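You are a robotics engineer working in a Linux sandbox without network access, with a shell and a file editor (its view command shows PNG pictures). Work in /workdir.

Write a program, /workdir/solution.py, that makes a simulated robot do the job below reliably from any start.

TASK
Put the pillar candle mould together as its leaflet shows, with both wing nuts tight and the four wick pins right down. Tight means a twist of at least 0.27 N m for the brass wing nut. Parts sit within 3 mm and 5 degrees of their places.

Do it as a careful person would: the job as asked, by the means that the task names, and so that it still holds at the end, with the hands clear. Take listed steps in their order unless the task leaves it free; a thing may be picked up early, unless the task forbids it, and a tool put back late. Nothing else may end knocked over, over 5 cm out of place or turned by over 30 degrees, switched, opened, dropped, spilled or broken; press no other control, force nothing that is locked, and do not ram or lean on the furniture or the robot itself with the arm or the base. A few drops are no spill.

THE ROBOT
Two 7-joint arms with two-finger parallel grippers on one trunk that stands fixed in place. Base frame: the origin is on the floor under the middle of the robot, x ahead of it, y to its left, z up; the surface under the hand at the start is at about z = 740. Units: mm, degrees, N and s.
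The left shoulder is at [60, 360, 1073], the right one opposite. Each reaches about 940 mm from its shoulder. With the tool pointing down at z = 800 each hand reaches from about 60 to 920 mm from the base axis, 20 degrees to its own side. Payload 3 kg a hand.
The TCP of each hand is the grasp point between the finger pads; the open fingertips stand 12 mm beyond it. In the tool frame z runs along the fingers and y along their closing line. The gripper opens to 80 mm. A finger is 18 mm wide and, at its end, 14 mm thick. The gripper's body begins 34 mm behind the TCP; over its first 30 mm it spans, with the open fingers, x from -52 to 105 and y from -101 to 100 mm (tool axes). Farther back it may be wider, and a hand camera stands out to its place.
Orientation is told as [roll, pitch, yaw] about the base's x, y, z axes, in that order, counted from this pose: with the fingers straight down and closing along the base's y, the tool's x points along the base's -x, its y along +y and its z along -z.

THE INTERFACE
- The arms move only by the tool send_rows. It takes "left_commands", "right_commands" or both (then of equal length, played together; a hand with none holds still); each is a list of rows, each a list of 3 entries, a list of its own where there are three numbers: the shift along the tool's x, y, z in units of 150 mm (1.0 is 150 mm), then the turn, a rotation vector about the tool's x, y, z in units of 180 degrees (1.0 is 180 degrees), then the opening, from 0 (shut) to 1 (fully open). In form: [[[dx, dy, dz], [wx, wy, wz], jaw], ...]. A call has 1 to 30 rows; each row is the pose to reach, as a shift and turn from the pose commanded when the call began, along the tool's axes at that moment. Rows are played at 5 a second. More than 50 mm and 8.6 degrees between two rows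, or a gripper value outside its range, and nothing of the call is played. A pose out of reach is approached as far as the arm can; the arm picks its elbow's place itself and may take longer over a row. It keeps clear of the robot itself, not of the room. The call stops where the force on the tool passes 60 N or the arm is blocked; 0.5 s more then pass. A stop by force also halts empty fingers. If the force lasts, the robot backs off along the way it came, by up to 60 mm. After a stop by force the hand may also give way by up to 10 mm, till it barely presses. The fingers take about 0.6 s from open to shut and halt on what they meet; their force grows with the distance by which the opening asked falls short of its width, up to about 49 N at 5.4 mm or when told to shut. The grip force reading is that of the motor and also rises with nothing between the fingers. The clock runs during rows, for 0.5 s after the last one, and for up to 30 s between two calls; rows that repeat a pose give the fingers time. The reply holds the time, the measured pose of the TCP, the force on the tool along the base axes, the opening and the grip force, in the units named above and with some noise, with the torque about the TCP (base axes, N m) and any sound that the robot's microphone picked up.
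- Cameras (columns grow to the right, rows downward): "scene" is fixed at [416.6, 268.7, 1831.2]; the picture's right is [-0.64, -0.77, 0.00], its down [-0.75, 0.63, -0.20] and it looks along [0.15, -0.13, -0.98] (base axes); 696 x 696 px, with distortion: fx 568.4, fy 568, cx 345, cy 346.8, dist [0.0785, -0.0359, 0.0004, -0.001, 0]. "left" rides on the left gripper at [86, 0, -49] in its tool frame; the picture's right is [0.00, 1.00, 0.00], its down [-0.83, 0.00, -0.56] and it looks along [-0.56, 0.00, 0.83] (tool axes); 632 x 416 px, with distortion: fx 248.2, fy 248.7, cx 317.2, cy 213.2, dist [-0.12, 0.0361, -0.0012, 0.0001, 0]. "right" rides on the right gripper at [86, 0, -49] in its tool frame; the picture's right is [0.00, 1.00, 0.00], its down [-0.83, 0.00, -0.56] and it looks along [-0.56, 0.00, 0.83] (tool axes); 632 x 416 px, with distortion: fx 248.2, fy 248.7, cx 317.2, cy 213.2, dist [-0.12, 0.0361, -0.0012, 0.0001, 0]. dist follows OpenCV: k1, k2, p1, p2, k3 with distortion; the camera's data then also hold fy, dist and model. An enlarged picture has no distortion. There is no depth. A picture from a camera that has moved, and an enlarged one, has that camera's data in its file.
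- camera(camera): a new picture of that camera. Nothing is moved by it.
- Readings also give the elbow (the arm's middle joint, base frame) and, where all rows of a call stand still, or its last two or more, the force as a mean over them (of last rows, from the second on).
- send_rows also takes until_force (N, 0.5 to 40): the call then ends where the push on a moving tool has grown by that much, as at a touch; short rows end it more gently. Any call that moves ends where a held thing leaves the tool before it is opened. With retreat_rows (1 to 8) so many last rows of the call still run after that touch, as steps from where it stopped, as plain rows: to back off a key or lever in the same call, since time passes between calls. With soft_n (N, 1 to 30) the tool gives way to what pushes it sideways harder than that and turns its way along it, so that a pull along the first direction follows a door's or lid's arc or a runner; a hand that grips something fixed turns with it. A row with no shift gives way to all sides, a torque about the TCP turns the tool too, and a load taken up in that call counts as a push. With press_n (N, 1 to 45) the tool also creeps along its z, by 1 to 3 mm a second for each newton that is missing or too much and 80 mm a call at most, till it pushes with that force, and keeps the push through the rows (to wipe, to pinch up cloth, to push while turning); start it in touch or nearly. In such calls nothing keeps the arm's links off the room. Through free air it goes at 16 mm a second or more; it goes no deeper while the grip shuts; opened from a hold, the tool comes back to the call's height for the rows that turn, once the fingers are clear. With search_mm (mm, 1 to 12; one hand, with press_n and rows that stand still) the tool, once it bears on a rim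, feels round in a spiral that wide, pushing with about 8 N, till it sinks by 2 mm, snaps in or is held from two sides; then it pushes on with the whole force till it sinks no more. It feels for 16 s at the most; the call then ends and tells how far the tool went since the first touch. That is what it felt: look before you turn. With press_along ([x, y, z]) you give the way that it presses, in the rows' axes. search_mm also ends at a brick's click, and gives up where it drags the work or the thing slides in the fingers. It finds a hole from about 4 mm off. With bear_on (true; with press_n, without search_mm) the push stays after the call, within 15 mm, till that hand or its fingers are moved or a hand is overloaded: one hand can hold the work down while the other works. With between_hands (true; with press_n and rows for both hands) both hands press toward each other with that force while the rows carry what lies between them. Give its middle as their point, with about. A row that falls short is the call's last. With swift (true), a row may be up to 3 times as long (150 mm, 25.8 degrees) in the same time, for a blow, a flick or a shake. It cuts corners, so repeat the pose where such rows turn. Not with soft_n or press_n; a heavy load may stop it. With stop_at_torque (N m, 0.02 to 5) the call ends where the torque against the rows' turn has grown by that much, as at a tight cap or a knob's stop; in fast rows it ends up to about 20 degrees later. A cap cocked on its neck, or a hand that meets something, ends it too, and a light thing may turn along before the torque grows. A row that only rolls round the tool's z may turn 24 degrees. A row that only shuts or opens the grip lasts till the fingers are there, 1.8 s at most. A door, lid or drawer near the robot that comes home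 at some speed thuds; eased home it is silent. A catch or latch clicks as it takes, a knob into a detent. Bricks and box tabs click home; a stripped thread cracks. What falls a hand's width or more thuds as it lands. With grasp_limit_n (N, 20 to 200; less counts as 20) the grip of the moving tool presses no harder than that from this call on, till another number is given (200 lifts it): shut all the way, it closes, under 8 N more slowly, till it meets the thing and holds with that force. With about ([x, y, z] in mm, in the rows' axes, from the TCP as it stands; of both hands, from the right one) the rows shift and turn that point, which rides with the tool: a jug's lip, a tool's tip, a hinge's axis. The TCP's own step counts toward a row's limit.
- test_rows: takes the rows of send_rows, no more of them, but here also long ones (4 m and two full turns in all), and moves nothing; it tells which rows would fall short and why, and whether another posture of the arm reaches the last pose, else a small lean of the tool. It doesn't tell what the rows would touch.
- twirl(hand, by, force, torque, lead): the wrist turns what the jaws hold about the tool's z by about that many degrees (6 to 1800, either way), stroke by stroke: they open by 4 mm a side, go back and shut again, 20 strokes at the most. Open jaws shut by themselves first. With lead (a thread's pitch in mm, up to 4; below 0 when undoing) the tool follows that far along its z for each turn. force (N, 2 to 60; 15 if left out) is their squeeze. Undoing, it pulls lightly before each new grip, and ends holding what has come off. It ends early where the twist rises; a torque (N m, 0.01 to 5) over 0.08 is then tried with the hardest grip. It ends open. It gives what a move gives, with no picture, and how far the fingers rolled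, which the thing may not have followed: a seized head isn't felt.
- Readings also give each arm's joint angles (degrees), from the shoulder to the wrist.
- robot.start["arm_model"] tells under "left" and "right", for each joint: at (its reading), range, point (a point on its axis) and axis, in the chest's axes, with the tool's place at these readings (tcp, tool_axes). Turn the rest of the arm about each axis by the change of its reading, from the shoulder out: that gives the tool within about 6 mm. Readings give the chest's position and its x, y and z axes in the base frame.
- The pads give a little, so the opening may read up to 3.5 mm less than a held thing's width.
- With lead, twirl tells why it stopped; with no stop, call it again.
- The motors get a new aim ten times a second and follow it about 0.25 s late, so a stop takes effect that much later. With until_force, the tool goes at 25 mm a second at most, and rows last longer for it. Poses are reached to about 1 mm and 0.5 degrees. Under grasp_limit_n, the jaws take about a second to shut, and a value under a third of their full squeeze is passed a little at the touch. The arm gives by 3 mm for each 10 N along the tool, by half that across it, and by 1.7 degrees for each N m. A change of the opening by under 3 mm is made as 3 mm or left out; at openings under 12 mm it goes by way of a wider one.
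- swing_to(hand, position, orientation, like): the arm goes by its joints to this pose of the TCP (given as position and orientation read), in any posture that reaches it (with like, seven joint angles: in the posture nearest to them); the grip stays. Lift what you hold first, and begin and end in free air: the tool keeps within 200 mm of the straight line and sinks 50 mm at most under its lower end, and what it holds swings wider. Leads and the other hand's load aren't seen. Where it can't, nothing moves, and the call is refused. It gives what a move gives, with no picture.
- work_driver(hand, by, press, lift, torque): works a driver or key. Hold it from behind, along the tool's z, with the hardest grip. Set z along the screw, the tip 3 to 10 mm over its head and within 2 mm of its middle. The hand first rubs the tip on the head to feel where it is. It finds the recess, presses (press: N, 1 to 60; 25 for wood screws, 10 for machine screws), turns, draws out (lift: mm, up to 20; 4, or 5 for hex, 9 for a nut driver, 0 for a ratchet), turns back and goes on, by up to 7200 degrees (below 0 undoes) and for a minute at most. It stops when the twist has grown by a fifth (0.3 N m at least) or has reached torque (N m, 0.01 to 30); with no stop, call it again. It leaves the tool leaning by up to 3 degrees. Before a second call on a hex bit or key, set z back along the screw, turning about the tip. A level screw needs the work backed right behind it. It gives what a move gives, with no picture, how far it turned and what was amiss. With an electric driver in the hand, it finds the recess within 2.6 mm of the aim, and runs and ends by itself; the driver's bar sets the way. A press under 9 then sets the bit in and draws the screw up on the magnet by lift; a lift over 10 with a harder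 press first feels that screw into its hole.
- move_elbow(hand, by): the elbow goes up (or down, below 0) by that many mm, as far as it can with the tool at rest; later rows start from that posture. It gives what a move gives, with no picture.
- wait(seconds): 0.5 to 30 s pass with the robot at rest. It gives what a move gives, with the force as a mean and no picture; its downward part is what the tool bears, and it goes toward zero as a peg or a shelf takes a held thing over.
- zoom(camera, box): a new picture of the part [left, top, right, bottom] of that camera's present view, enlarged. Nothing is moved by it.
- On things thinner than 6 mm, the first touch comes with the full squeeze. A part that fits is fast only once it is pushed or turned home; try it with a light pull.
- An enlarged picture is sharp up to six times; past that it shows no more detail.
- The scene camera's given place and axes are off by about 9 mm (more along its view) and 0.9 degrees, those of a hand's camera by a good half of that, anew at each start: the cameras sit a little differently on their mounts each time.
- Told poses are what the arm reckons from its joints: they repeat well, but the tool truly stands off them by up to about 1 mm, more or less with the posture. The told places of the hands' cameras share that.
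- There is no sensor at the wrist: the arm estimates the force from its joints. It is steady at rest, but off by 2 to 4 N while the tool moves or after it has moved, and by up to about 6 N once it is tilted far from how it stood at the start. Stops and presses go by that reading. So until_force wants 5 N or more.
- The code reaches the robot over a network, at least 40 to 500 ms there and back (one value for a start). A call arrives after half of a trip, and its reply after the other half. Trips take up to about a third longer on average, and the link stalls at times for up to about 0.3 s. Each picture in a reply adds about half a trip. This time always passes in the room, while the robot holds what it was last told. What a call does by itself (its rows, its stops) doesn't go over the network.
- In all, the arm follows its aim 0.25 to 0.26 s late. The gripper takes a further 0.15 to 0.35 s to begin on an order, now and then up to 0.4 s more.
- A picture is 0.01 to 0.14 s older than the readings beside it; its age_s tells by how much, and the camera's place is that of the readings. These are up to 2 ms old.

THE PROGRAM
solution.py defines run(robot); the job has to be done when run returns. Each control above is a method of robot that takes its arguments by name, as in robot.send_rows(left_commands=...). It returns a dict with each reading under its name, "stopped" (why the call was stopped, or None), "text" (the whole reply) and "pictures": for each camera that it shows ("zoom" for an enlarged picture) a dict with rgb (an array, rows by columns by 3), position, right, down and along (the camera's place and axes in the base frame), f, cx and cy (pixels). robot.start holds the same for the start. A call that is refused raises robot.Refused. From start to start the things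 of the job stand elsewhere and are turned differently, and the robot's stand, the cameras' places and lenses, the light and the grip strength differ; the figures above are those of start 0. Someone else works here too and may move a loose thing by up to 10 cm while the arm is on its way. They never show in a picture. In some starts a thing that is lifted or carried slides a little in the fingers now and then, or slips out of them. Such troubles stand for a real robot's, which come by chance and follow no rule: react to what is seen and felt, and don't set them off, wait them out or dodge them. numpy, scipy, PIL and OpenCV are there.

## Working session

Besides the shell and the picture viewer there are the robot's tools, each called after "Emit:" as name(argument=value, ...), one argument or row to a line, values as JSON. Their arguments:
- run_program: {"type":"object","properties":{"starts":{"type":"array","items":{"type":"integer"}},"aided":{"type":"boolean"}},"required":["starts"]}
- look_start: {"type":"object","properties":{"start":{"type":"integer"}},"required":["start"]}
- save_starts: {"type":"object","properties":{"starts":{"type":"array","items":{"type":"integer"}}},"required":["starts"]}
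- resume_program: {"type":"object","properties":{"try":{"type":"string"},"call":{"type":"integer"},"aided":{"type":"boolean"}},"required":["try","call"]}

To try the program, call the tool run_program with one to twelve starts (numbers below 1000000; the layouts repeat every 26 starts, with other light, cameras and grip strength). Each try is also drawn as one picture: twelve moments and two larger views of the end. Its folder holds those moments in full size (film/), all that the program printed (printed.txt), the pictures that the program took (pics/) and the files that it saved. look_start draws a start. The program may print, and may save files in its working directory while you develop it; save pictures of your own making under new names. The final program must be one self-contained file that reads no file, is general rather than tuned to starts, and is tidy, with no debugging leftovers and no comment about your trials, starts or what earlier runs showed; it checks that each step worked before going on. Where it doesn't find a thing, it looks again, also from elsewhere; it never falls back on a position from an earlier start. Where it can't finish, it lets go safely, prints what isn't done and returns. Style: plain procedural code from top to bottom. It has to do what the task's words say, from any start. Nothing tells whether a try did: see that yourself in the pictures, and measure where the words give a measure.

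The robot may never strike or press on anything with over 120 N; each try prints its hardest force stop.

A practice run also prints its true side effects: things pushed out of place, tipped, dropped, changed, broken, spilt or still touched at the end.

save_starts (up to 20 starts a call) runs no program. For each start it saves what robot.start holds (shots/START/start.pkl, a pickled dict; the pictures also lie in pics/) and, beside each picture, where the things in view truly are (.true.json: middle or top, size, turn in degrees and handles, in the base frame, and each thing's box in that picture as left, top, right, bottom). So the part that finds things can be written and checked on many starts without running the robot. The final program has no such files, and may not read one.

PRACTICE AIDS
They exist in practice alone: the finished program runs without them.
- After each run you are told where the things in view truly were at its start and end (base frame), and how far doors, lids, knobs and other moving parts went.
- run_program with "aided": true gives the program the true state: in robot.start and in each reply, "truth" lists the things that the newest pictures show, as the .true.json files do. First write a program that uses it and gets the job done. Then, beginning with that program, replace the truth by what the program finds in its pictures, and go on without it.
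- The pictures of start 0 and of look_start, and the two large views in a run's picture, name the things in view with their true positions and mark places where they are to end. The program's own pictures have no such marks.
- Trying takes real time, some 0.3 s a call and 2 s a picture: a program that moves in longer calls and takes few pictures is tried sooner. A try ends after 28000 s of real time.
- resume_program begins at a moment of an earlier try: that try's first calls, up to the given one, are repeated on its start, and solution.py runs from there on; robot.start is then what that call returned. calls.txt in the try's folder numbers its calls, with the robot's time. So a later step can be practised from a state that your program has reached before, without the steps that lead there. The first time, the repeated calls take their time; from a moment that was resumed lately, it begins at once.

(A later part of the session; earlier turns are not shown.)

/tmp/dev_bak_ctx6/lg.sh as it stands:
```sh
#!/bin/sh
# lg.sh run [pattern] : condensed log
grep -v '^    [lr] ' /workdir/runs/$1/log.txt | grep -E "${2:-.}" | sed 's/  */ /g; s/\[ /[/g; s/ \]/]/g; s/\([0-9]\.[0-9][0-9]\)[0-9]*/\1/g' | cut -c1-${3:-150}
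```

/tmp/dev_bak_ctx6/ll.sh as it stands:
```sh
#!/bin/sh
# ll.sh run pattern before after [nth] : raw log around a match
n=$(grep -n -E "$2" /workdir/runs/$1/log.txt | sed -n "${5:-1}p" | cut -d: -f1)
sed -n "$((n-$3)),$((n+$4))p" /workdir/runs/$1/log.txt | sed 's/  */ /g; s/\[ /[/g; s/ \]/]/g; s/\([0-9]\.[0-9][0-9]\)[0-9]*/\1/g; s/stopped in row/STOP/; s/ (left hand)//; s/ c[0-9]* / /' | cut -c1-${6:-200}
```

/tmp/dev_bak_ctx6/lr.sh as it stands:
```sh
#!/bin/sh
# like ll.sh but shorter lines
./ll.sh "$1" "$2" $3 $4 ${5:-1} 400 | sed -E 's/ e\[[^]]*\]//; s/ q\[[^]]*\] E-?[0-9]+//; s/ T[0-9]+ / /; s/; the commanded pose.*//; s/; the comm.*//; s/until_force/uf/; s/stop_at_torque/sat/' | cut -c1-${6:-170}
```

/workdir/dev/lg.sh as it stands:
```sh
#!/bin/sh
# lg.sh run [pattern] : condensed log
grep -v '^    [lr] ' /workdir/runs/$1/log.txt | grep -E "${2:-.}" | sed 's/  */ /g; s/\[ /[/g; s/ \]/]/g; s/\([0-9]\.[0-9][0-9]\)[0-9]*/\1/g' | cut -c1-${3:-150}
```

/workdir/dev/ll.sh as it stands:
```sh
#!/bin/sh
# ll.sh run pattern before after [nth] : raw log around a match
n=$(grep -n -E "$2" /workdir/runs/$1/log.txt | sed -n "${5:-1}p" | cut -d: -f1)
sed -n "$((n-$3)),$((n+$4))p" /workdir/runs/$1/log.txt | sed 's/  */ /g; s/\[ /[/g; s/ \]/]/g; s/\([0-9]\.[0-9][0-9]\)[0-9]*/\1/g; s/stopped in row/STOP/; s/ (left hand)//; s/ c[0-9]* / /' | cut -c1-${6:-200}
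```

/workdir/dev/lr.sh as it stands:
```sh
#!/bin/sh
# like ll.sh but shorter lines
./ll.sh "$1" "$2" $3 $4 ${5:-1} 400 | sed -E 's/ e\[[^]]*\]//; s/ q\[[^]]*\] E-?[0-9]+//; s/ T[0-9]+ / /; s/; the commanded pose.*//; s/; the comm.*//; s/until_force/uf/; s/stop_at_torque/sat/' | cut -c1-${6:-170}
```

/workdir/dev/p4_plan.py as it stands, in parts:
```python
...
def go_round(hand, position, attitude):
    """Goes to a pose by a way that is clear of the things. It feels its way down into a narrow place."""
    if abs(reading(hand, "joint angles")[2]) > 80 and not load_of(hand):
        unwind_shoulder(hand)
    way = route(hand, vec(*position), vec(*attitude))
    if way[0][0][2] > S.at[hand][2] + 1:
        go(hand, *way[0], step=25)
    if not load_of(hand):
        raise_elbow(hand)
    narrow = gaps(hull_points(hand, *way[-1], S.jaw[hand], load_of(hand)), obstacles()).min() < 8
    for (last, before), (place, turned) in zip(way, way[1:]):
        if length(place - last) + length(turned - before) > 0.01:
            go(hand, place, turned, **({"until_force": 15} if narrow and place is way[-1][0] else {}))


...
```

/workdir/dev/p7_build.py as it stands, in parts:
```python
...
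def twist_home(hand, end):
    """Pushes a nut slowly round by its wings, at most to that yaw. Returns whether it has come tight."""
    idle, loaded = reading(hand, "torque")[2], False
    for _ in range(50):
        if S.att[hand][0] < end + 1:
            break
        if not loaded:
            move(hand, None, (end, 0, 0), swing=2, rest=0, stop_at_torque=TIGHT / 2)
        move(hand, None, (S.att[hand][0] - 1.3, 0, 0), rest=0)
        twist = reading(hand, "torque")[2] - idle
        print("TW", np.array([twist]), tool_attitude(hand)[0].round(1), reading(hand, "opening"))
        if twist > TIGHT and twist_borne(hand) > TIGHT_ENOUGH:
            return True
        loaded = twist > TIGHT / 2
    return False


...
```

View /workdir/runs/047_start7/film.png

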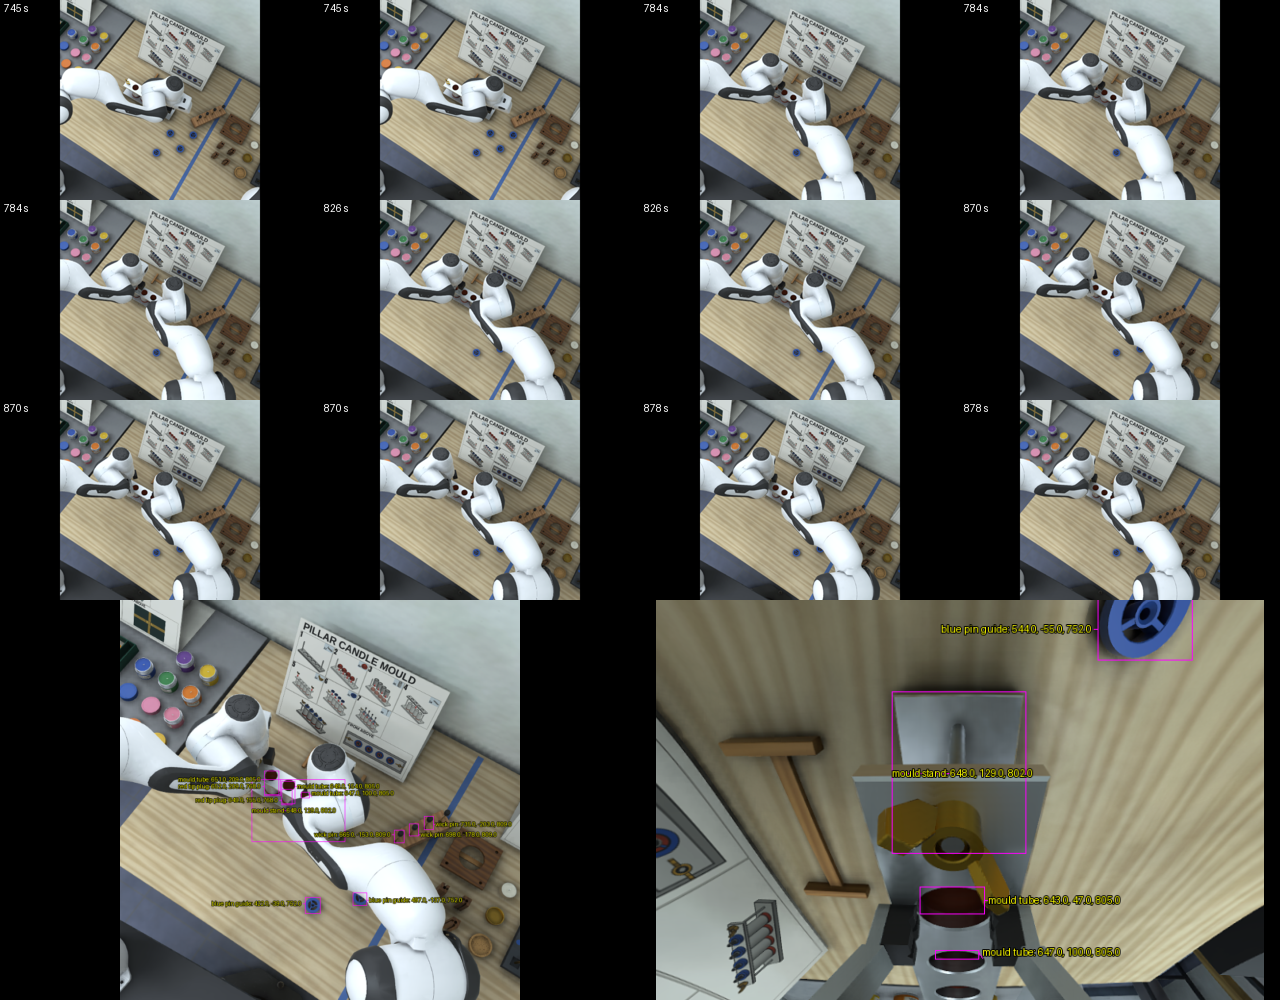

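```bash
cd /workdir/dev; cut -c1-330 /workdir/runs/047_start7/log.txt | sed -E 's/ +/ /g; s/\[ /[/g; s/ \]/]/g; s/ e\[[^]]*\]//; s/ q\[[^]]*\] E-?[0-9]+//; s/\{"(left|right) joints allow[^]]*\],? ?//; s/; the comm.*//; s/until_force/uf/; s/stop_at_torque/sat/; s/stopped in row/STOP/; s/\((left|right) hand\)//; s/ c[0-9]+ / /' | cut -c1-150 | head -100; grep -o "'[a-z _]*': [^}]*}$" /workdir/runs/047_start7/log.txt | sort | uniq -c | sort -rn | head -5; tail -3 /workdir/runs/047_start7/log.txt | cut -c300-600
```

```text
nut [641.23 1.15 849.15] 128.0
nut [655.17 256.55 848.73] -128.0
 l 2r p[640.7 1. 903.] a[-173.6 0. 0.2] F[-1.7 0.3 -2.] Tz-0.27 o29.6 g0.1 t747.1 T1 }
 l 12r p[655.2 256.5 902.6] a[-93.1 -0.2 -0.3] F[-0.5 -1.4 -2.5] Tz-0.05 o29.6 g0.0 t750.1 T2 }
 l 2r p[655.9 256.2 892.3] a[-93.2 -0.2 -0.3] F[-0.2 -0.4 -1.8] Tz-0.03 o29.6 g0.0 t751.1 T3 }
 r 15r p[640.9 0.8 945.4] a[86.7 -0.1 0.] F[-0.1 -0.7 0.3] Tz-0.08 o30.4 g0.0 t754.9 T4 }
 r 3r p[641.6 1.1 893.4] a[86.7 -0.1 0.] F[0.6 0.1 1.2] Tz-0.01 o30.4 g0.0 t756.1 T5 }
 l 2r p[656.3 256.8 902.8] a[-93.2 -0.2 -0.3] F[-0.6 -0.3 -2.5] Tz0.02 o29.6 g0.0 t757.1 T5 }
 l 3r p[653.5 209.4 903.5] a[-93.2 0. 0.4] F[-0.5 1.1 -3.] Tz-0.01 o29.6 g0.0 t758.3 T6 }
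 l 2r p[652.8 209.4 892.3] a[-93.2 -0.1 0.4] F[-1.9 1.2 -2.1] Tz-0.05 o29.6 g0.2 t759.3 T7 }
 l 16r p[653.3 209.8 860.8] a[-93.2 0.2 0.] F[0.5 0.8 1.2] Tz0.04 o29.6 g0.4 t762.8 T13 {'uf': 10} STOP 14 : the force on the tool changed by as much 
 l 4r p[653.4 209.9 860.7] a[-93.2 0.1 0.] F[-1.2 2.4 11.6] Tz0.06 o29.9 g1.7 t764.2 T25 }
screw_down nut@[641.23 1.15 849.15] right
 r 2r p[641.2 1.9 903.3] a[86.7 -0.1 0.1] F[0. 1.1 0.2] Tz-0.01 o26.5 g0.0 t765.2 T34 }
 r 18r p[641.1 0.7 903.6] a[-43.3 0. 0.] F[0.5 2.4 0.7] Tz-0.01 o26.5 g0.0 t769.4 T72 }
 r 2r p[640.9 1.5 889.7] a[-43.2 0. 0.] F[-0.7 0.6 2.4] Tz-0.03 o26.5 g0.0 t770.8 T85 {'uf': 15} }
 fit nut v0 q0.96 n72 d[0.4 0.08 0.72] r[0.06 0.11 0.22]
NUT [0.4 0.08 1.67] -134.66698175199627 1.668154119057931
 r 4r p[641.6 1.6 889.1] a[21.5 -0.1 -0.1] F[-0.4 0.5 1.2] Tz-0.15 o26.5 g0.0 t772.4 T103 }
 r 6r p[641. 0.7 867.4] a[21.3 -0.1 -0.1] F[0.4 1.2 1.8] Tz-0.15 o26.5 g0.0 t774.2 T122 {'uf': 10} }
 r 20r p[641.3 0.6 866.8] a[-17.5 0.1 0.1] F[1.2 0.2 0.8] Tz-0.04 o26.5 g0.8 t780.4 T189 {'sat': 0.3} }
 r 13r p[641.2 0.8 867.5] a[-43.4 0. 0.] F[1.2 0.5 1.2] Tz-0.09 o26.5 g0.0 t783.6 T224 {'sat': 0.3} }
 r 1r p[641.5 1. 866.7] a[-44.4 0. 0.] F[-0.5 0.1 1.] Tz-0.08 o26.5 g0.1 t784.4 T232 }
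TW [0.07] -44.4 26.5
 r 1r p[641. 1.4 866.7] a[-36.4 -0.1 -0.1] F[-0.4 1.2 -0.1] Tz-0.13 o26.5 g0.1 t785.2 T242 }
 r 2r p[640.9 1.3 890.5] a[-36.6 0. -0.1] F[0. 0.7 -0.1] Tz-0.03 o26.5 g0.0 t786.2 T253 }
 fit nut v1 q0.97 n59 d[0.38 -0.46 0.06] r[-0.08 -0.04 -1.85]
NUT [0.38 -0.46 1.58] 1.6552079198608547 1.5508795168175544
 r 10r p[641.4 1. 890.] a[157.8 -0.1 0.2] F[0.5 1.1 0.9] Tz-0.02 o26.5 g0.1 t789.0 T287 }
 r 6r p[641.7 0.6 867.] a[157.6 -0.1 0.2] F[-0.8 1.7 1.4] Tz0.19 o26.5 g0.1 t790.8 T308 {'uf': 10} }
 r 20r p[641.9 1. 867.2] a[117.8 -0.1 0.1] F[0. 0.3 1.7] Tz-0.04 o26.8 g0.1 t795.9 T369 {'sat': 0.3} }
 r 20r p[641.1 1. 866.9] a[88.1 0.1 0.2] F[0.2 1.8 2.4] Tz0.35 o19.8 g15.3 t800.2 T419 {'sat': 0.3} STOP 17 : the torque grew by the amount asked; the
 r 1r p[641.1 1. 867.] a[86.5 0.1 0.2] F[-0.2 1.6 2.4] Tz-0.03 o26.0 g0.0 t801.5 T442 }
TW [-0.22] 86.5 26.0
 r 20r p[641. 1.2 867.] a[79.4 0.2 0.2] F[-0.1 0.7 1.7] Tz0.07 o26.3 g1.9 t803.1 T463 {'sat': 0.3} STOP 6 : the torque grew by the amount asked; the c
 r 1r p[640.8 1.7 866.9] a[80.5 0.2 0.2] F[0.3 1.9 1.5] Tz1.18 o23.9 g33.7 t803.6 T468 STOP 1 : the held thing left the tool
TW [0.99] 80.5 23.9
 r 3r p[640.9 1.6 867.] a[80.5 0.1 0.2] F[1.1 -0.1 1.4] Tz-0.1 o33.8 g0.1 t808.5 T533 }
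TWIST -0.009999999999999995 [-0.11 -0.1 -0.1] 80.5
 r 3r p[640.9 1.6 867.] a[80.5 0.1 0.2] F[1.2 0. 1.5] Tz-0.1 o26.0 g0.0 t811.0 T573 }
 r 1r p[641. 1.6 867.] a[79.5 -0.2 -0.1] F[0.1 -0.1 0.9] Tz0.13 o26.5 g1.6 t811.8 T584 }
TW [-0.06] 79.5 26.5
 r 20r p[640.8 1.8 867.] a[79.5 -0.2 -0.1] F[1.1 -0.2 1.3] Tz1.24 o25.5 g40.6 t812.8 T594 {'sat': 0.3} STOP 2 : the torque grew by the amount asked; t
 r 1r p[640.6 2. 867.] a[80.1 -0.3 -0.1] F[2.2 0.9 0.5] Tz1.37 o23.9 g33.9 t813.6 T601 }
TW [1.18] 80.1 23.9
 r 3r p[640.9 1.5 867.1] a[77. 0.1 0.1] F[0. 1.4 2.1] Tz-0.14 o34.1 g0.1 t818.5 T645 }
TWIST 1.6800000000000002 [1.54 1.74 1.69] 77.1
 r 3r p[640.6 2. 867.] a[79.2 0.1 0.2] F[0.7 0.4 2.4] Tz1.22 o24.7 g37.3 t821.5 T675 STOP 3 : the held thing left the tool
 r 2r p[640.7 1.7 866.9] a[87.1 0.3 0.3] F[0.1 0.7 2.3] Tz0.1 o25.5 g0.0 t823.2 T693 }
 r 2r p[641.2 1. 890.1] a[87.1 0.3 0.3] F[0.8 0. 1.5] Tz0.06 o25.5 g0.1 t824.2 T704 }
 r 2r p[640.7 1.2 903.3] a[87.1 0.3 0.3] F[-0.6 1.6 0.2] Tz0.06 o29.4 g0.1 t825.2 T715 }
 r 2r p[641.8 1.5 903.5] a[86.6 -0.2 0.] F[-0.2 1.6 1.4] Tz-0.1 o29.4 g0.1 t826.2 T727 }
 r 2r p[641.6 1.5 893.5] a[86.6 -0.2 0.] F[0.6 1.4 3.5] Tz-0.02 o29.4 g0.1 t827.2 T738 }
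 l 3r p[653.4 209.2 908.8] a[-93.3 0.1 0.] F[0.6 1.1 -0.6] Tz-0.08 o29.6 g0.2 t828.4 T743 }
 l 3r p[656.5 256.2 903.6] a[-93.3 0. -0.1] F[0.3 0.5 -1.8] Tz-0.14 o29.6 g0.1 t829.6 T744 }
 l 2r p[656.2 256.4 893.1] a[-93.3 0.1 0.] F[0.9 0.5 -0.1] Tz-0.06 o29.6 g0.1 t830.6 T745 }
 r 2r p[641.4 1.3 903.4] a[86.6 0.4 -0.1] F[0. 2. 0.] Tz-0.03 o29.4 g0.0 t831.6 T745 }
 r 3r p[643.7 48.1 902.6] a[86.7 0.3 -0.1] F[-0.3 0. 1.] Tz-0.11 o29.4 g0.0 t832.8 T746 }
 r 2r p[643.9 47.8 893.2] a[86.7 0.3 -0.1] F[0.6 1.7 1.8] Tz0.06 o29.4 g0.1 t833.8 T747 }
 r 16r p[643.9 48. 861.5] a[86.7 0.1 0.] F[0. 1.3 1.6] Tz-0.02 o29.4 g0.0 t837.3 T760 {'uf': 10} STOP 15 : the force on the tool changed by as much as
 r 5r p[644.2 47.9 861.5] a[86.7 0.1 0.] F[-4. -2.3 12.7] Tz0.0 o29.6 g0.6 t838.9 T784 }
screw_down nut@[655.17 256.55 848.73] left
 l 2r p[655.9 257.1 903.6] a[-93.3 0.1 -0.1] F[0.4 -0.3 -1.] Tz-0.23 o25.5 g0.1 t840.0 T802 }
 l 10r p[655.6 256.3 903.] a[-159.8 0. 0.] F[-0.3 0.6 -1.5] Tz-0.19 o25.5 g0.0 t842.6 T840 }
 l 2r p[655.3 256.5 888.7] a[-159.7 0. 0.] F[0.1 0.4 1.5] Tz-0.14 o25.5 g0.0 t844.0 T863 {'uf': 15} }
 fit nut v2 q0.97 n57 d[-0.52 -0.2 -0.01] r[0.14 0.05 2.18]
NUT [-0.52 -0.2 0.51] -110.6162206447525 0.5139702737772041
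 l 10r p[655.9 256. 889.3] a[45.4 0. -0.1] F[0.7 -0.3 -0.8] Tz-0.05 o25.5 g0.1 t846.8 T908 }
 l 6r p[655.6 256.8 865.9] a[45.2 0.1 -0.1] F[-0.8 0.8 -0.5] Tz-0.14 o25.5 g0.1 t848.6 T936 {'uf': 10} }
 l 20r p[655.6 256.6 865.2] a[5.7 -0.2 -0.1] F[0.8 0.6 -1.9] Tz0.05 o26.0 g1.5 t853.2 T1007 {'sat': 0.3} }
 l 20r p[655.7 256.7 865.2] a[3.7 -0.2 -0.1] F[0.2 1. -1.5] Tz0.07 o26.0 g2.5 t854.3 T1021 {'sat': 0.3} STOP 3 : the torque grew by the amount asked
 l 1r p[655.7 256.7 865.3] a[2.7 -0.2 -0.1] F[-0.6 1.3 -1.1] Tz0.1 o26.5 g2.7 t855.1 T1028 }
TW [0.24] 2.7 26.5
 l 20r p[655.7 256.6 865.4] a[0.3 0.1 0.1] F[0.8 0.4 -2.5] Tz-0.07 o25.7 g1.1 t856.2 T1037 {'sat': 0.3} STOP 3 : the torque grew by the amount asked
 l 1r p[655.6 256.5 865.6] a[-1. 0.1 0.1] F[0.9 -1.1 -2.3] Tz-0.14 o26.0 g0.0 t857.5 T1048 }
TW [0.] -1.0 26.0
 l 20r p[655.5 256.6 865.9] a[-8.7 -0. 0.1] F[1.1 -0.2 -1.] Tz0.07 o19.0 g11.9 t859.2 T1061 {'sat': 0.3} STOP 6 : the torque grew by the amount asked
 l 1r p[655.5 256.6 866.1] a[-10.4 0. 0.1] F[0.5 0.3 -2.3] Tz-0.09 o26.0 g0.2 t860.0 T1066 }
TW [0.05] -10.4 26.0
 l 20r p[655.3 256.5 866.2] a[-21.5 0.2 -0.1] F[-1.2 0. -0.8] Tz0.28 o20.0 g17.1 t862.1 T1084 {'sat': 0.3} STOP 8 : the torque grew by the amount aske
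 l 1r p[655.3 256.5 866.3] a[-23.1 -0.2 0.2] F[-0.3 0. -1.2] Tz-0.03 o26.0 g0.1 t863.4 T1093 }
TW [0.11] -23.1 26.0
 l 20r p[654.9 256.3 866.3] a[-34.2 -0.1 0.2] F[0.3 -0.1 -1.7] Tz0.29 o25.2 g10.4 t865.5 T1108 {'sat': 0.3} STOP 8 : the torque grew by the amount ask
 l 1r p[655. 256.4 866.2] a[-36.3 -0.1 0.1] F[-0.2 0.2 -1.7] Tz-0.2 o26.5 g0.1 t866.8 T1118 }
TW [-0.06] -36.3 26.5
 l 20r p[655. 256.3 866.4] a[-45.9 -0. 0.1] F[0.3 0.2 -3.3] Tz0.34 o26.0 g14.1 t869.1 T1136 {'sat': 0.3} STOP 7 : the torque grew by the amount asked
 l 1r p[655. 256.4 866.5] a[-47.5 -0. 0.2] F[-0.1 1. -2.8] Tz-0.09 o25.5 g0.1 t870.4 T1146 }
TW [0.05] -47.5 25.5
 l 20r p[655.1 256.3 867.1] a[-57.6 0. 0.2] F[-4.9 -0.3 4.] Tz0.7 o22.1 g23.2 t872.4 T1163 {'sat': 0.3} STOP 7 : the torque grew by the amount asked
 l 1r p[655.1 256.1 866.9] a[-58.9 -0. 0.1] F[-0.2 -0.8 -2.3] Tz0.02 o26.5 g0.1 t873.7 T1174 }
TW [0.16] -58.9 26.5
 l 20r p[655.1 256.2 867.3] a[-67. 0. 0.1] F[5.2 -2.1 -11.7] Tz0.76 o22.9 g29.0 t875.4 T1189 {'sat': 0.3} STOP 6 : the torque grew by the amount asked
 l 1r p[654.9 256.2 867.1] a[-69.2 0.1 0.1] F[0.1 -0.2 -2.2] Tz-0.2 o26.5 g0.0 t876.7 T1199 }
TW [-0.06] -69.2 26.5
 l 20r p[654.8 256.3 867.2] a[-73.3 0.1 0.2] F[-1.3 -0.9 0.3] Tz1.03 o25.0 g37.5 t878.1 T1211 {'sat': 0.3} STOP 5 : the torque grew by the amount aske
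Stopped: dev cutoff
STATE end t878.1
ool's z of": [180.0, -210.0], 'stopped in row 5 (left hand)': 'the torque grew by the amount asked; the commanded pose is now the measured one'}
```

```bash
cd /workdir/dev; head -27 x_p.py; for r in 043 044 045 046; do echo "== $r"; ./lg.sh ${r}_start7 . 420 | grep -v '^ fit' | head -24; done
```

```text
def curve(name, step, n, stop):
    out = []
    for i in range(n):
        move('left', None, (S.att['left'][0] + step, 0, 0), swing=1.0, rest=0)
        t0 = reading('left', 'torque')[2]; pause()
        t = reading('left', 'torque')[2]
        out.append(f"{tool_attitude('left')[0]:.1f}:{t0:.2f}/{t0-t:.2f}" + (f"(o{reading('left','opening')} g{reading('left','gripper_force'):.0f})" if reading('left','gripper_force') > 8 else ''))
        if stop(t): break
    LOG('CURVE', name, ' '.join(out))
def engage(nut, undo=0):
    place = home('nut', nut.seat); end = bearing('left', place) - 150
    nut.hand, S.jaw['left'] = 'left', NUT_OPENING
    travel('left', vec(*place[:2], nut.pose[0][2] + 40), (end, 0, 0))
    LOG('SEEN', seen_in_place(nut, None, 8.5), nut.pose[0] - place, heading(nut.pose[1][:, 0]))
    touch = end + 90 + (heading(nut.pose[1][:, 0]) - WING_PLAY - end - 90) % 180
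    if undo:
        touch = end - 10 + (heading(nut.pose[1][:, 0]) - end + 10) % 180
        go('left', None, (touch, 0, 0), swing=23); go('left', place + 18 * UP, step=5, until_force=10)
        for k in range(4): move('left', None, (touch + 48 + undo, 0, 0), swing=3)
        move('left', None, (S.att['left'][0] - 8, 0, 0)); move('left', None, (S.att['left'][0] - 8, 0, 0)); return up()
    go('left', None, (touch + 24, 0, 0), swing=23); raise_elbow('left')
    go('left', place + 18 * UP, step=5, until_force=10); go('left', None, (touch + 6, 0, 0))
def off():
    move('left', None, (S.att['left'][0] + 4, 0, 0)); move('left', None, (S.att['left'][0] + 4, 0, 0))
def up():
    go('left', S.at['left'] + 30 * UP)
== 043
clock: 746.1
left_position: [640.8, 1.8, 890.0]
left_orientation: [-0.2, 0.0, -173.7]
left_contact_force: [-1.0, -0.2, -0.4]
left_torque: [-0.02, -0.15, -0.05]
left_opening: 26.5
left_gripper_force: 0.0
left_joint angles: [-7.6, 47.9, 49.0, 93.1, -41.1, 58.7, -119.1]
left_elbow: [337.0, 334.1, 1245.0]
right_position: [380.7, -520.0, 1100.8]
right_orientation: [-0.1, 0.1, -0.1]
right_contact_force: [0.6, 1.2, 1.4]
right_torque: [-0.12, 0.02, -0.04]
right_opening: 80.1
right_gripper_force: 0.1
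right_joint angles: [-39.1, -36.1, 11.1, 147.7, 6.9, 68.1, -32.6]
right_elbow: [-23.9, -270.8, 1375.9]
left joints allow a turn about the tool's z of: [100.0, -290.0]
chest position: [0.2, -0.0, 1073.0]
chest axes: [[1.0, 0.0, 0.0], [0.0, 1.0, 0.0], [0.0, 0.0, 1.0]]
SEEN True [-0.21 -0.05 1.06] -134.90
CURVE B in 0.4:0.03/0.02 -2.9:-0.04/-0.06 -5.8:-0.05/-0.04 -8.9:-0.05/-0.06 -12.0:-0.05/-0.05 -14.9:0.01/0.01 -17.6:0.12/0.08 -20.5:0.02/-0.01 -23.5:0.06/0.03 -26.7:0.01/-0.02 -29.5:0.03/0.02 -32.6:0.13/-0.01 -35.7:-0.04/-0.03 -38.2:0.16/0.13 -41.6:-0.05/-0.05 -44.5:0.04/-0.10 -47.5:-0.11/-0.11 -50.4:-0.13/-0.13 -53.6:-0.06/-0.05 -56.5:-0.07/-0.07 -59.2:0.02/-0.04 -62.4:0.11/0.02 -65.6:-0.04/-0.04 -68.7:-0.07/-0.07 -
CURVE B in fine -100.8:0.93/0.83(o25.2 g9)
CURVE B out -15.5:-0.08/-0.07 -14.6:-0.25/-0.24 -13.4:-0.21/-0.22 -12.5:-0.21/-0.21 -11.3:-0.06/-0.06 -10.4:-0.04/-0.03 -9.6:-0.04/-0.05 -8.3:-0.02/-0.02 -7.4:-0.02/-0.02 -6.1:-0.09/-0.07 -5.3:-0.03/-0.02 -4.4:-0.04/-0.05 -3.6:-0.03/-0.02 -2.4:-0.06/-0.07 -1.7:-0.26/-0.24 -0.8:-0.32/-0.30 0.3:-0.28/-0.23 1.1:-0.28/-0.24 2.4:-0.19/-0.14 3.1:-0.19/-0.23 4.4:-0.23/-0.20 5.2:-0.25/-0.22 6.5:-0.27/-0.23 7.2:-0.24/-0.19 8.
== 044
SEEN True [-0.12 -0.11 1.12] -135.08
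CURVE B in -72.1:0.15/0.12 -74.7:0.21/0.19 -77.1:0.20/0.14 -79.6:0.24/0.18 -82.1:0.22/0.15 -84.6:0.29/0.23 -87.1:0.31/0.26 -89.5:0.28/0.25 -92.0:0.33/0.29 -94.4:0.17/0.11 -97.1:0.20/0.15 -99.4:0.28/0.26 -100.8:0.91/0.80
SEEN True [-0.49 -0.34 0.79] -112.57
CURVE A in 24.8:-0.10/-0.09 24.0:-0.06/-0.05 23.1:-0.09/-0.09 22.1:-0.08/-0.08 21.6:-0.09/-0.09 20.8:-0.05/-0.04 19.8:-0.05/-0.05 19.3:-0.11/-0.10 18.4:-0.08/-0.08 17.6:0.10/0.11 17.1:0.26/0.25 16.7:0.45/0.39 16.1:0.58/0.50 15.4:0.69/0.54 14.5:0.75/0.58 13.9:0.70/0.54(o24.7 g9) 13.1:0.79/0.66(o24.7 g8) 12.4:0.85/0.66(o24.7 g9) 11.6:0.89/0.69(o24.7 g9) 10.8:0.90/0.69(o25.0 g9) 10.1:0.88/0.73(o25.0 g9) 9.4:0.92/0.75(o2
CURVE A out 90.8:-0.08/-0.10 92.3:-0.11/-0.11 93.8:-0.09/-0.09 95.2:-0.02/-0.03 96.8:-0.07/-0.06 98.4:-0.07/-0.11 99.9:-0.06/-0.06 101.4:-0.11/-0.11 101.4:-1.11/-1.04(o23.9 g33) 103.0:-1.13/-0.95(o23.4 g31) 105.9:-0.17/-0.17 107.4:0.01/0.02 108.8:-0.03/-0.03 110.1:-0.29/-0.25 110.6:-0.01/-0.01 112.0:-0.09/-0.07 113.8:-0.08/-0.10 115.2:-0.11/-0.11 116.4:-0.14/-0.15 118.0:-0.74/-0.08 119.6:-0.12/-0.13 121.1:-0.01/0.00 
STATE end t946.7
== 045
SEEN True [-0.42 -0.07 0.63] -112.57
CURVE A in 23.4:-0.04/-0.05 21.4:-0.12/-0.12 19.6:-0.07/-0.07 18.1:0.29/0.29 16.6:0.71/0.58 14.6:0.73/0.62(o26.8 g18) 12.7:0.72/0.69(o26.5 g17) 10.9:0.71/-0.09 8.9:-0.03/-0.04 7.5:0.14/0.13 6.1:0.59/0.51 4.3:0.71/0.59(o26.5 g18) 2.4:0.77/0.74(o26.5 g18) 0.7:-0.12/-0.10 -1.1:-0.06/-0.06 -2.3:0.17/0.19(o25.2 g12) -3.8:0.79/0.68(o25.2 g12) -5.3:1.10/0.85(o25.2 g11) -7.1:1.12/0.96(o25.5 g12) -8.9:1.33/0.97(o25.5 g13) -11
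CURVE A out 52.9:-0.04/-0.03 54.8:-0.08/-0.10 56.9:-0.02/-0.02 58.9:-0.12/-0.12 61.0:-0.21/-0.20 62.6:-0.20/-0.19 63.8:-0.52/-0.62(o26.0 g16) 65.2:-1.56/-1.04(o23.4 g32) 68.3:-1.07/0.02 70.7:-0.20/-0.16 71.1:-0.59/-1.15(o24.4 g36) 73.4:-1.13/-0.99(o23.1 g30) 76.9:-1.02/-0.04 78.5:-0.19/-0.17 79.0:-0.47/-1.03(o24.7 g37) 81.2:-1.10/-0.97(o23.4 g32) 83.5:-0.99/-0.93(o22.9 g29) 86.6:-0.12/-0.12 87.2:-1.13/-1.05(o24.2 g35
STATE end t911.1
== 046
SEEN True [-0.53 -0.05 0.61] -112.59
SEEN True [-0.12 -0.17 0.98] -134.70
CURVE B in -53.4:-0.04/0.01 -56.9:-0.06/0.00 -60.4:-0.05/0.00 -63.9:-0.14/0.00 -67.4:-0.06/0.00 -70.9:-0.03/0.00 -74.4:-0.06/0.00 -77.9:-0.10/0.00 -81.4:-0.08/0.02 -84.7:-0.02/0.01 -88.2:-0.09/-0.01 -91.7:-0.08/0.01 -95.2:0.01/0.02 -98.6:-0.03/0.02 -101.5:0.26/0.00 -103.4:1.43/-0.03(o26.8 g18)
SEEN True [-0.36 -0.34 1.] 17.64
CURVE A in -28.1:-0.10/-0.01 -31.7:-0.06/0.01 -34.9:-0.02/0.01 -38.3:-0.04/0.01 -42.0:-0.07/0.00 -45.6:0.02/0.00 -49.1:-0.02/0.00 -52.6:-0.12/0.02 -55.7:-0.10/-0.01 -59.6:-0.07/0.01 -63.1:-0.02/0.01 -66.7:-0.02/0.02 -70.0:0.06/0.00 -73.6:0.03/0.00 -77.1:-0.13/0.01 -80.5:0.04/0.01 -84.0:0.02/0.02 -87.5:0.02/0.01 -91.0:0.06/0.03 -94.3:0.09/0.00 -97.9:0.03/0.02 -101.5:0.20/0.03 -104.6:0.10/0.01 -108.4:0.11/0.02 -111.8:0
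STATE end t958.3
```

```bash
cd /workdir/dev; grep "CURVE A in" /workdir/runs/046_start7/log.txt | cut -c380-; echo; grep "CURVE A" /workdir/runs/044_start7/log.txt | cut -c380-1200; echo;  grep "CURVE A" /workdir/runs/045_start7/log.txt | cut -c380-1200; echo; grep "CURVE B out" /workdir/runs/043_start7/log.txt | cut -c380-1200; ./lg.sh 042_start7 "NUT|TWIST|screw_down" 70 | tail -22;  ./lg.sh 042_start2 "NUT|TWIST|screw_down" 70 | tail -22
```

```text
104.6:0.10/0.01 -108.4:0.11/0.02 -111.8:0.15/0.01 -115.0:0.31/0.07 -118.4:0.17/0.04 -121.9:-0.10/0.02 -125.6:-0.05/0.00 -128.8:-0.06/0.00 -132.2:0.03/-0.01 -136.0:-0.12/-0.01 -139.2:-0.06/0.00 -141.9:0.44/0.04(o20.8 g19) -146.5:-0.03/-0.01 -150.1:0.64/0.65 -153.7:0.78/0.86 -157.1:0.88/1.02 -159.2:0.48/-0.15(o22.4 g26) -163.6:0.04/0.00 -166.1:0.69/0.07(o26.8 g18) -169.6:0.88/0.14(o26.8 g19)

10.1:0.88/0.73(o25.0 g9) 9.4:0.92/0.75(o25.0 g10) 8.5:1.00/0.78(o25.0 g9) 7.8:0.89/0.74(o25.0 g9) 7.0:0.74/0.61(o25.2 g11) 6.1:0.85/0.62(o25.2 g11) 5.3:0.72/0.64(o25.2 g10) 4.5:0.86/0.65(o25.2 g11) 3.8:0.72/0.62(o25.2 g10) 3.0:0.87/0.68(o25.2 g11)
-0.08 119.6:-0.12/-0.13 121.1:-0.01/0.00 122.4:-0.14/-0.14 124.2:-0.41/-0.03 125.5:-0.11/-0.11 127.1:-0.10/-0.11 128.5:-0.06/-0.06 129.8:0.00/0.01 131.3:-0.17/-0.10 132.6:-0.38/-0.01 134.0:0.05/0.06 135.3:-0.04/-0.04 137.2:-0.01/-0.02 138.5:0.02/0.02 139.9:-0.05/-0.06 141.5:-0.35/0.02

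(o25.5 g12) -8.9:1.33/0.97(o25.5 g13) -11.0:1.33/0.96(o25.7 g14) -13.5:1.40/0.77(o26.0 g16) -15.7:0.92/0.68(o26.3 g16) -17.4:-0.17/0.97(o23.7 g33) -19.0:1.30/1.12(o23.4 g34) -20.8:1.48/1.15(o23.4 g33) -22.9:1.54/1.01(o23.4 g33) -25.3:1.18/0.91(o23.1 g31) -27.1:1.26/1.03(o23.1 g32) -29.2:1.25/0.94(o23.1 g31) -33.0:-0.04/-0.04 -32.8:0.36/0.99(o24.7 g38) -34.7:1.67/1.33(o24.7 g37)
.6:-0.12/-0.12 87.2:-1.13/-1.05(o24.2 g35) 90.9:-0.88/-0.09 92.6:-0.33/-0.31 94.9:-0.13/-0.03

/-0.22 6.5:-0.27/-0.23 7.2:-0.24/-0.19 8.4:-0.24/-0.18 9.3:-0.24/-0.18 10.5:-0.27/-0.22 11.2:-0.26/-0.22 12.5:-0.28/-0.25 13.3:-0.20/-0.18 14.5:0.01/0.00 15.5:-0.03/-0.03 16.8:-0.01/0.01 17.4:-0.09/-0.02 18.5:-0.07/-0.08 19.7:-0.06/-0.07 20.7:-0.13/-0.13 21.5:-0.03/-0.03 22.4:-0.03/-0.02 23.7:-0.04/-0.03 24.5:-0.04/-0.07 25.4:0.00/0.00 26.6:0.00/-0.01 27.6:-0.07/-0.07 28.6:-0.08/-0.09
NUT [-0.08 -0.18 4.08] -133.67 4.18
NUT [0.05 -0.12 3.47] -133.31 3.50
NUT [0.18 -0.24 3.12] -133.62 2.95
NUT [-0.11 -0.1 2.34] -133.17 2.31
NUT [-0.04 -0.14 1.71] 32.34 1.72
NUT [-0.01 0.03 0.95] -134.89 1.12
screw_down nut@[641.23 1.15 849.15]
NUT [0.08 -0.07 1.01] -134.97 1.00
TWIST 1.34 -109.1 False
screw_down nut@[654.44 256.74 848.67]
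NUT [0.07 -0.61 0.51] -112.49 0.51
TWIST 0.00 -0.29 False
TWIST 0.19 3.30 False
TWIST 0.16 -0.50 False
TWIST 0.18 -4.20 False
TWIST 0.18 -6.90 False
TWIST 0.26 -10.90 False
TWIST 0.25 -14.49 False
TWIST 0.81 -16.29 False
screw_down nut@[640.79 1.17 848.75]
NUT [0.07 -0.09 0.72] -51.75 0.71
TWIST 1.41 -107.79 False
screw_down nut@[640.74 54.23 834.68]
NUT [0.04 0.3 0.9] -59.05 0.89
TWIST 0.76 -130.81 True
screw_down nut@[639.78 55.92 834.66]
NUT [0.25 0.4 1.12] -80.15 1.11
TWIST 0.62 -136.16 True
screw_down nut@[637.92 57.13 834.79]
NUT [0.33 0.42 1.09] -86.82 1.08
TWIST 0.29 -142.89 False
TWIST 0.97 -149.8 False
screw_down nut@[792.55 262.04 834.38]
NUT [-0.16 0.1 0.35] -147.28 0.35
TWIST 0.01 -70.66 True
screw_down nut@[556.36 160.78 834.72]
NUT [0.05 0.34 0.94] -117.08 0.93
TWIST -0.00 6.73 True
screw_down nut@[556.92 162.78 834.83]
NUT [-0.01 0.56 0.86] -121.41 0.86
TWIST 0.0 2.50 True
screw_down nut@[557.68 164.19 834.96]
NUT [-0.19 0.33 0.85] -125.21 0.84
TWIST -0.00 -1.34 True
```

```bash
cd /workdir/dev
./lg.sh 042_start7 "^===|STATE" 60 | tr '\n' ';'; echo; ./lr.sh 042_start7 "NUT" 0 14 4 130
```

```text
STATE plug t111.5;=== plug -81.0 t111.5 T87;=== plug -27.0 t136.2 T105;=== plug 27.0 t156.1 T123;=== plug 81.0 t179.0 T142;STATE tube t300.7;=== tube -81.0 t300.7 T238;=== tube -27.0 t334.2 T261;=== tube 27.0 t363.2 T283;=== tube 81.0 t393.8 T306;STATE plate t446.4;=== plate 0.0 t446.4 T346;STATE nut t470.0;=== nut -128.0 t470.0 T367;=== nut 128.0 t611.5 T536;STATE snug t746.1;STATE guide t1093.2;=== guide -81.0 t1093.2 T1437;=== guide -27.0 t1113.9 T1454;=== guide 27.0 t1133.9 T1470;=== guide 27.0 t1203.9 T1509;=== guide 81.0 t1226.9 T1527;STATE pin t1260.4;=== pin -81.0 t1260.4 T1569;=== pin -27.0 t1294.7 T1600;=== pin 27.0 t1329.8 T1627;=== pin 81.0 t1364.5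 T1660;STATE end t1445.2;
NUT [-0.65 -0.16 5.48] -111.71 5.63
 l 10r p[655.6 256.4 894.4] a[44.5 0.1 0.] F[-0.1 0.5 -2.3] Tz-0.02 o26.0 g0.1 t540.2 
 l 6r p[655.7 256.7 870.8] a[44.3 0.1 0.] F[-0.7 1.2 -0.4] Tz0.07 o26.0 g0.0 t542.0 {'uf': 10} 
 l 10r p[655.8 256.8 871.] a[-159.8 0.1 0.2] F[-0.7 -1.6 -2.2] Tz0.05 o26.0 g0.1 t544.6 {'sat': 0.45} 
 l 2r p[656. 256.6 870.9] a[-151.8 0.1 -0.4] F[-1.4 -0.8 -1.7] Tz0.1 o26.0 g0.1 t545.6 
 l 2r p[655. 256.4 893.5] a[-151.9 0.1 -0.4] F[0.4 -0.4 -1.7] Tz-0.05 o26.0 g0.0 t546.6 
 fit nut v76 q0.85 n51 d[-0.52 -0.1 -0.1] r[0.12 0.05 -1.27]
NUT [-0.52 -0.1 4.9] -113.09 4.95
 l 10r p[655.7 256. 894.2] a[43. -0.1 0.1] F[-0.8 -0.4 -2.6] Tz-0.03 o26.0 g0.1 t549.4 
 l 6r p[655.6 257. 869.6] a[42.8 -0.1 0.] F[0.1 0.8 -1.2] Tz0.13 o26.0 g0.0 t551.2 {'uf': 10} 
 l 10r p[655.5 256.7 869.9] a[-160. -0.2 0.4] F[1.4 -1.9 -1.2] Tz-0.06 o26.0 g0.0 t553.9 {'sat': 0.45} 
 l 2r p[656. 256.9 869.7] a[-151.9 -0.2 -0.1] F[0.4 -1.3 -1.9] Tz-0.01 o26.0 g0.0 t554.9 
 l 2r p[655.5 256.7 893.6] a[-151.9 -0.2 -0.1] F[0.2 -0.3 -1.8] Tz-0.03 o26.0 g0.0 t555.9 
 fit nut v77 q0.92 n56 d[-0.59 0.06 0.08] r[0.08 0.03 -1.73]
NUT [-0.59 0.06 4.42] -113.63 4.36
```

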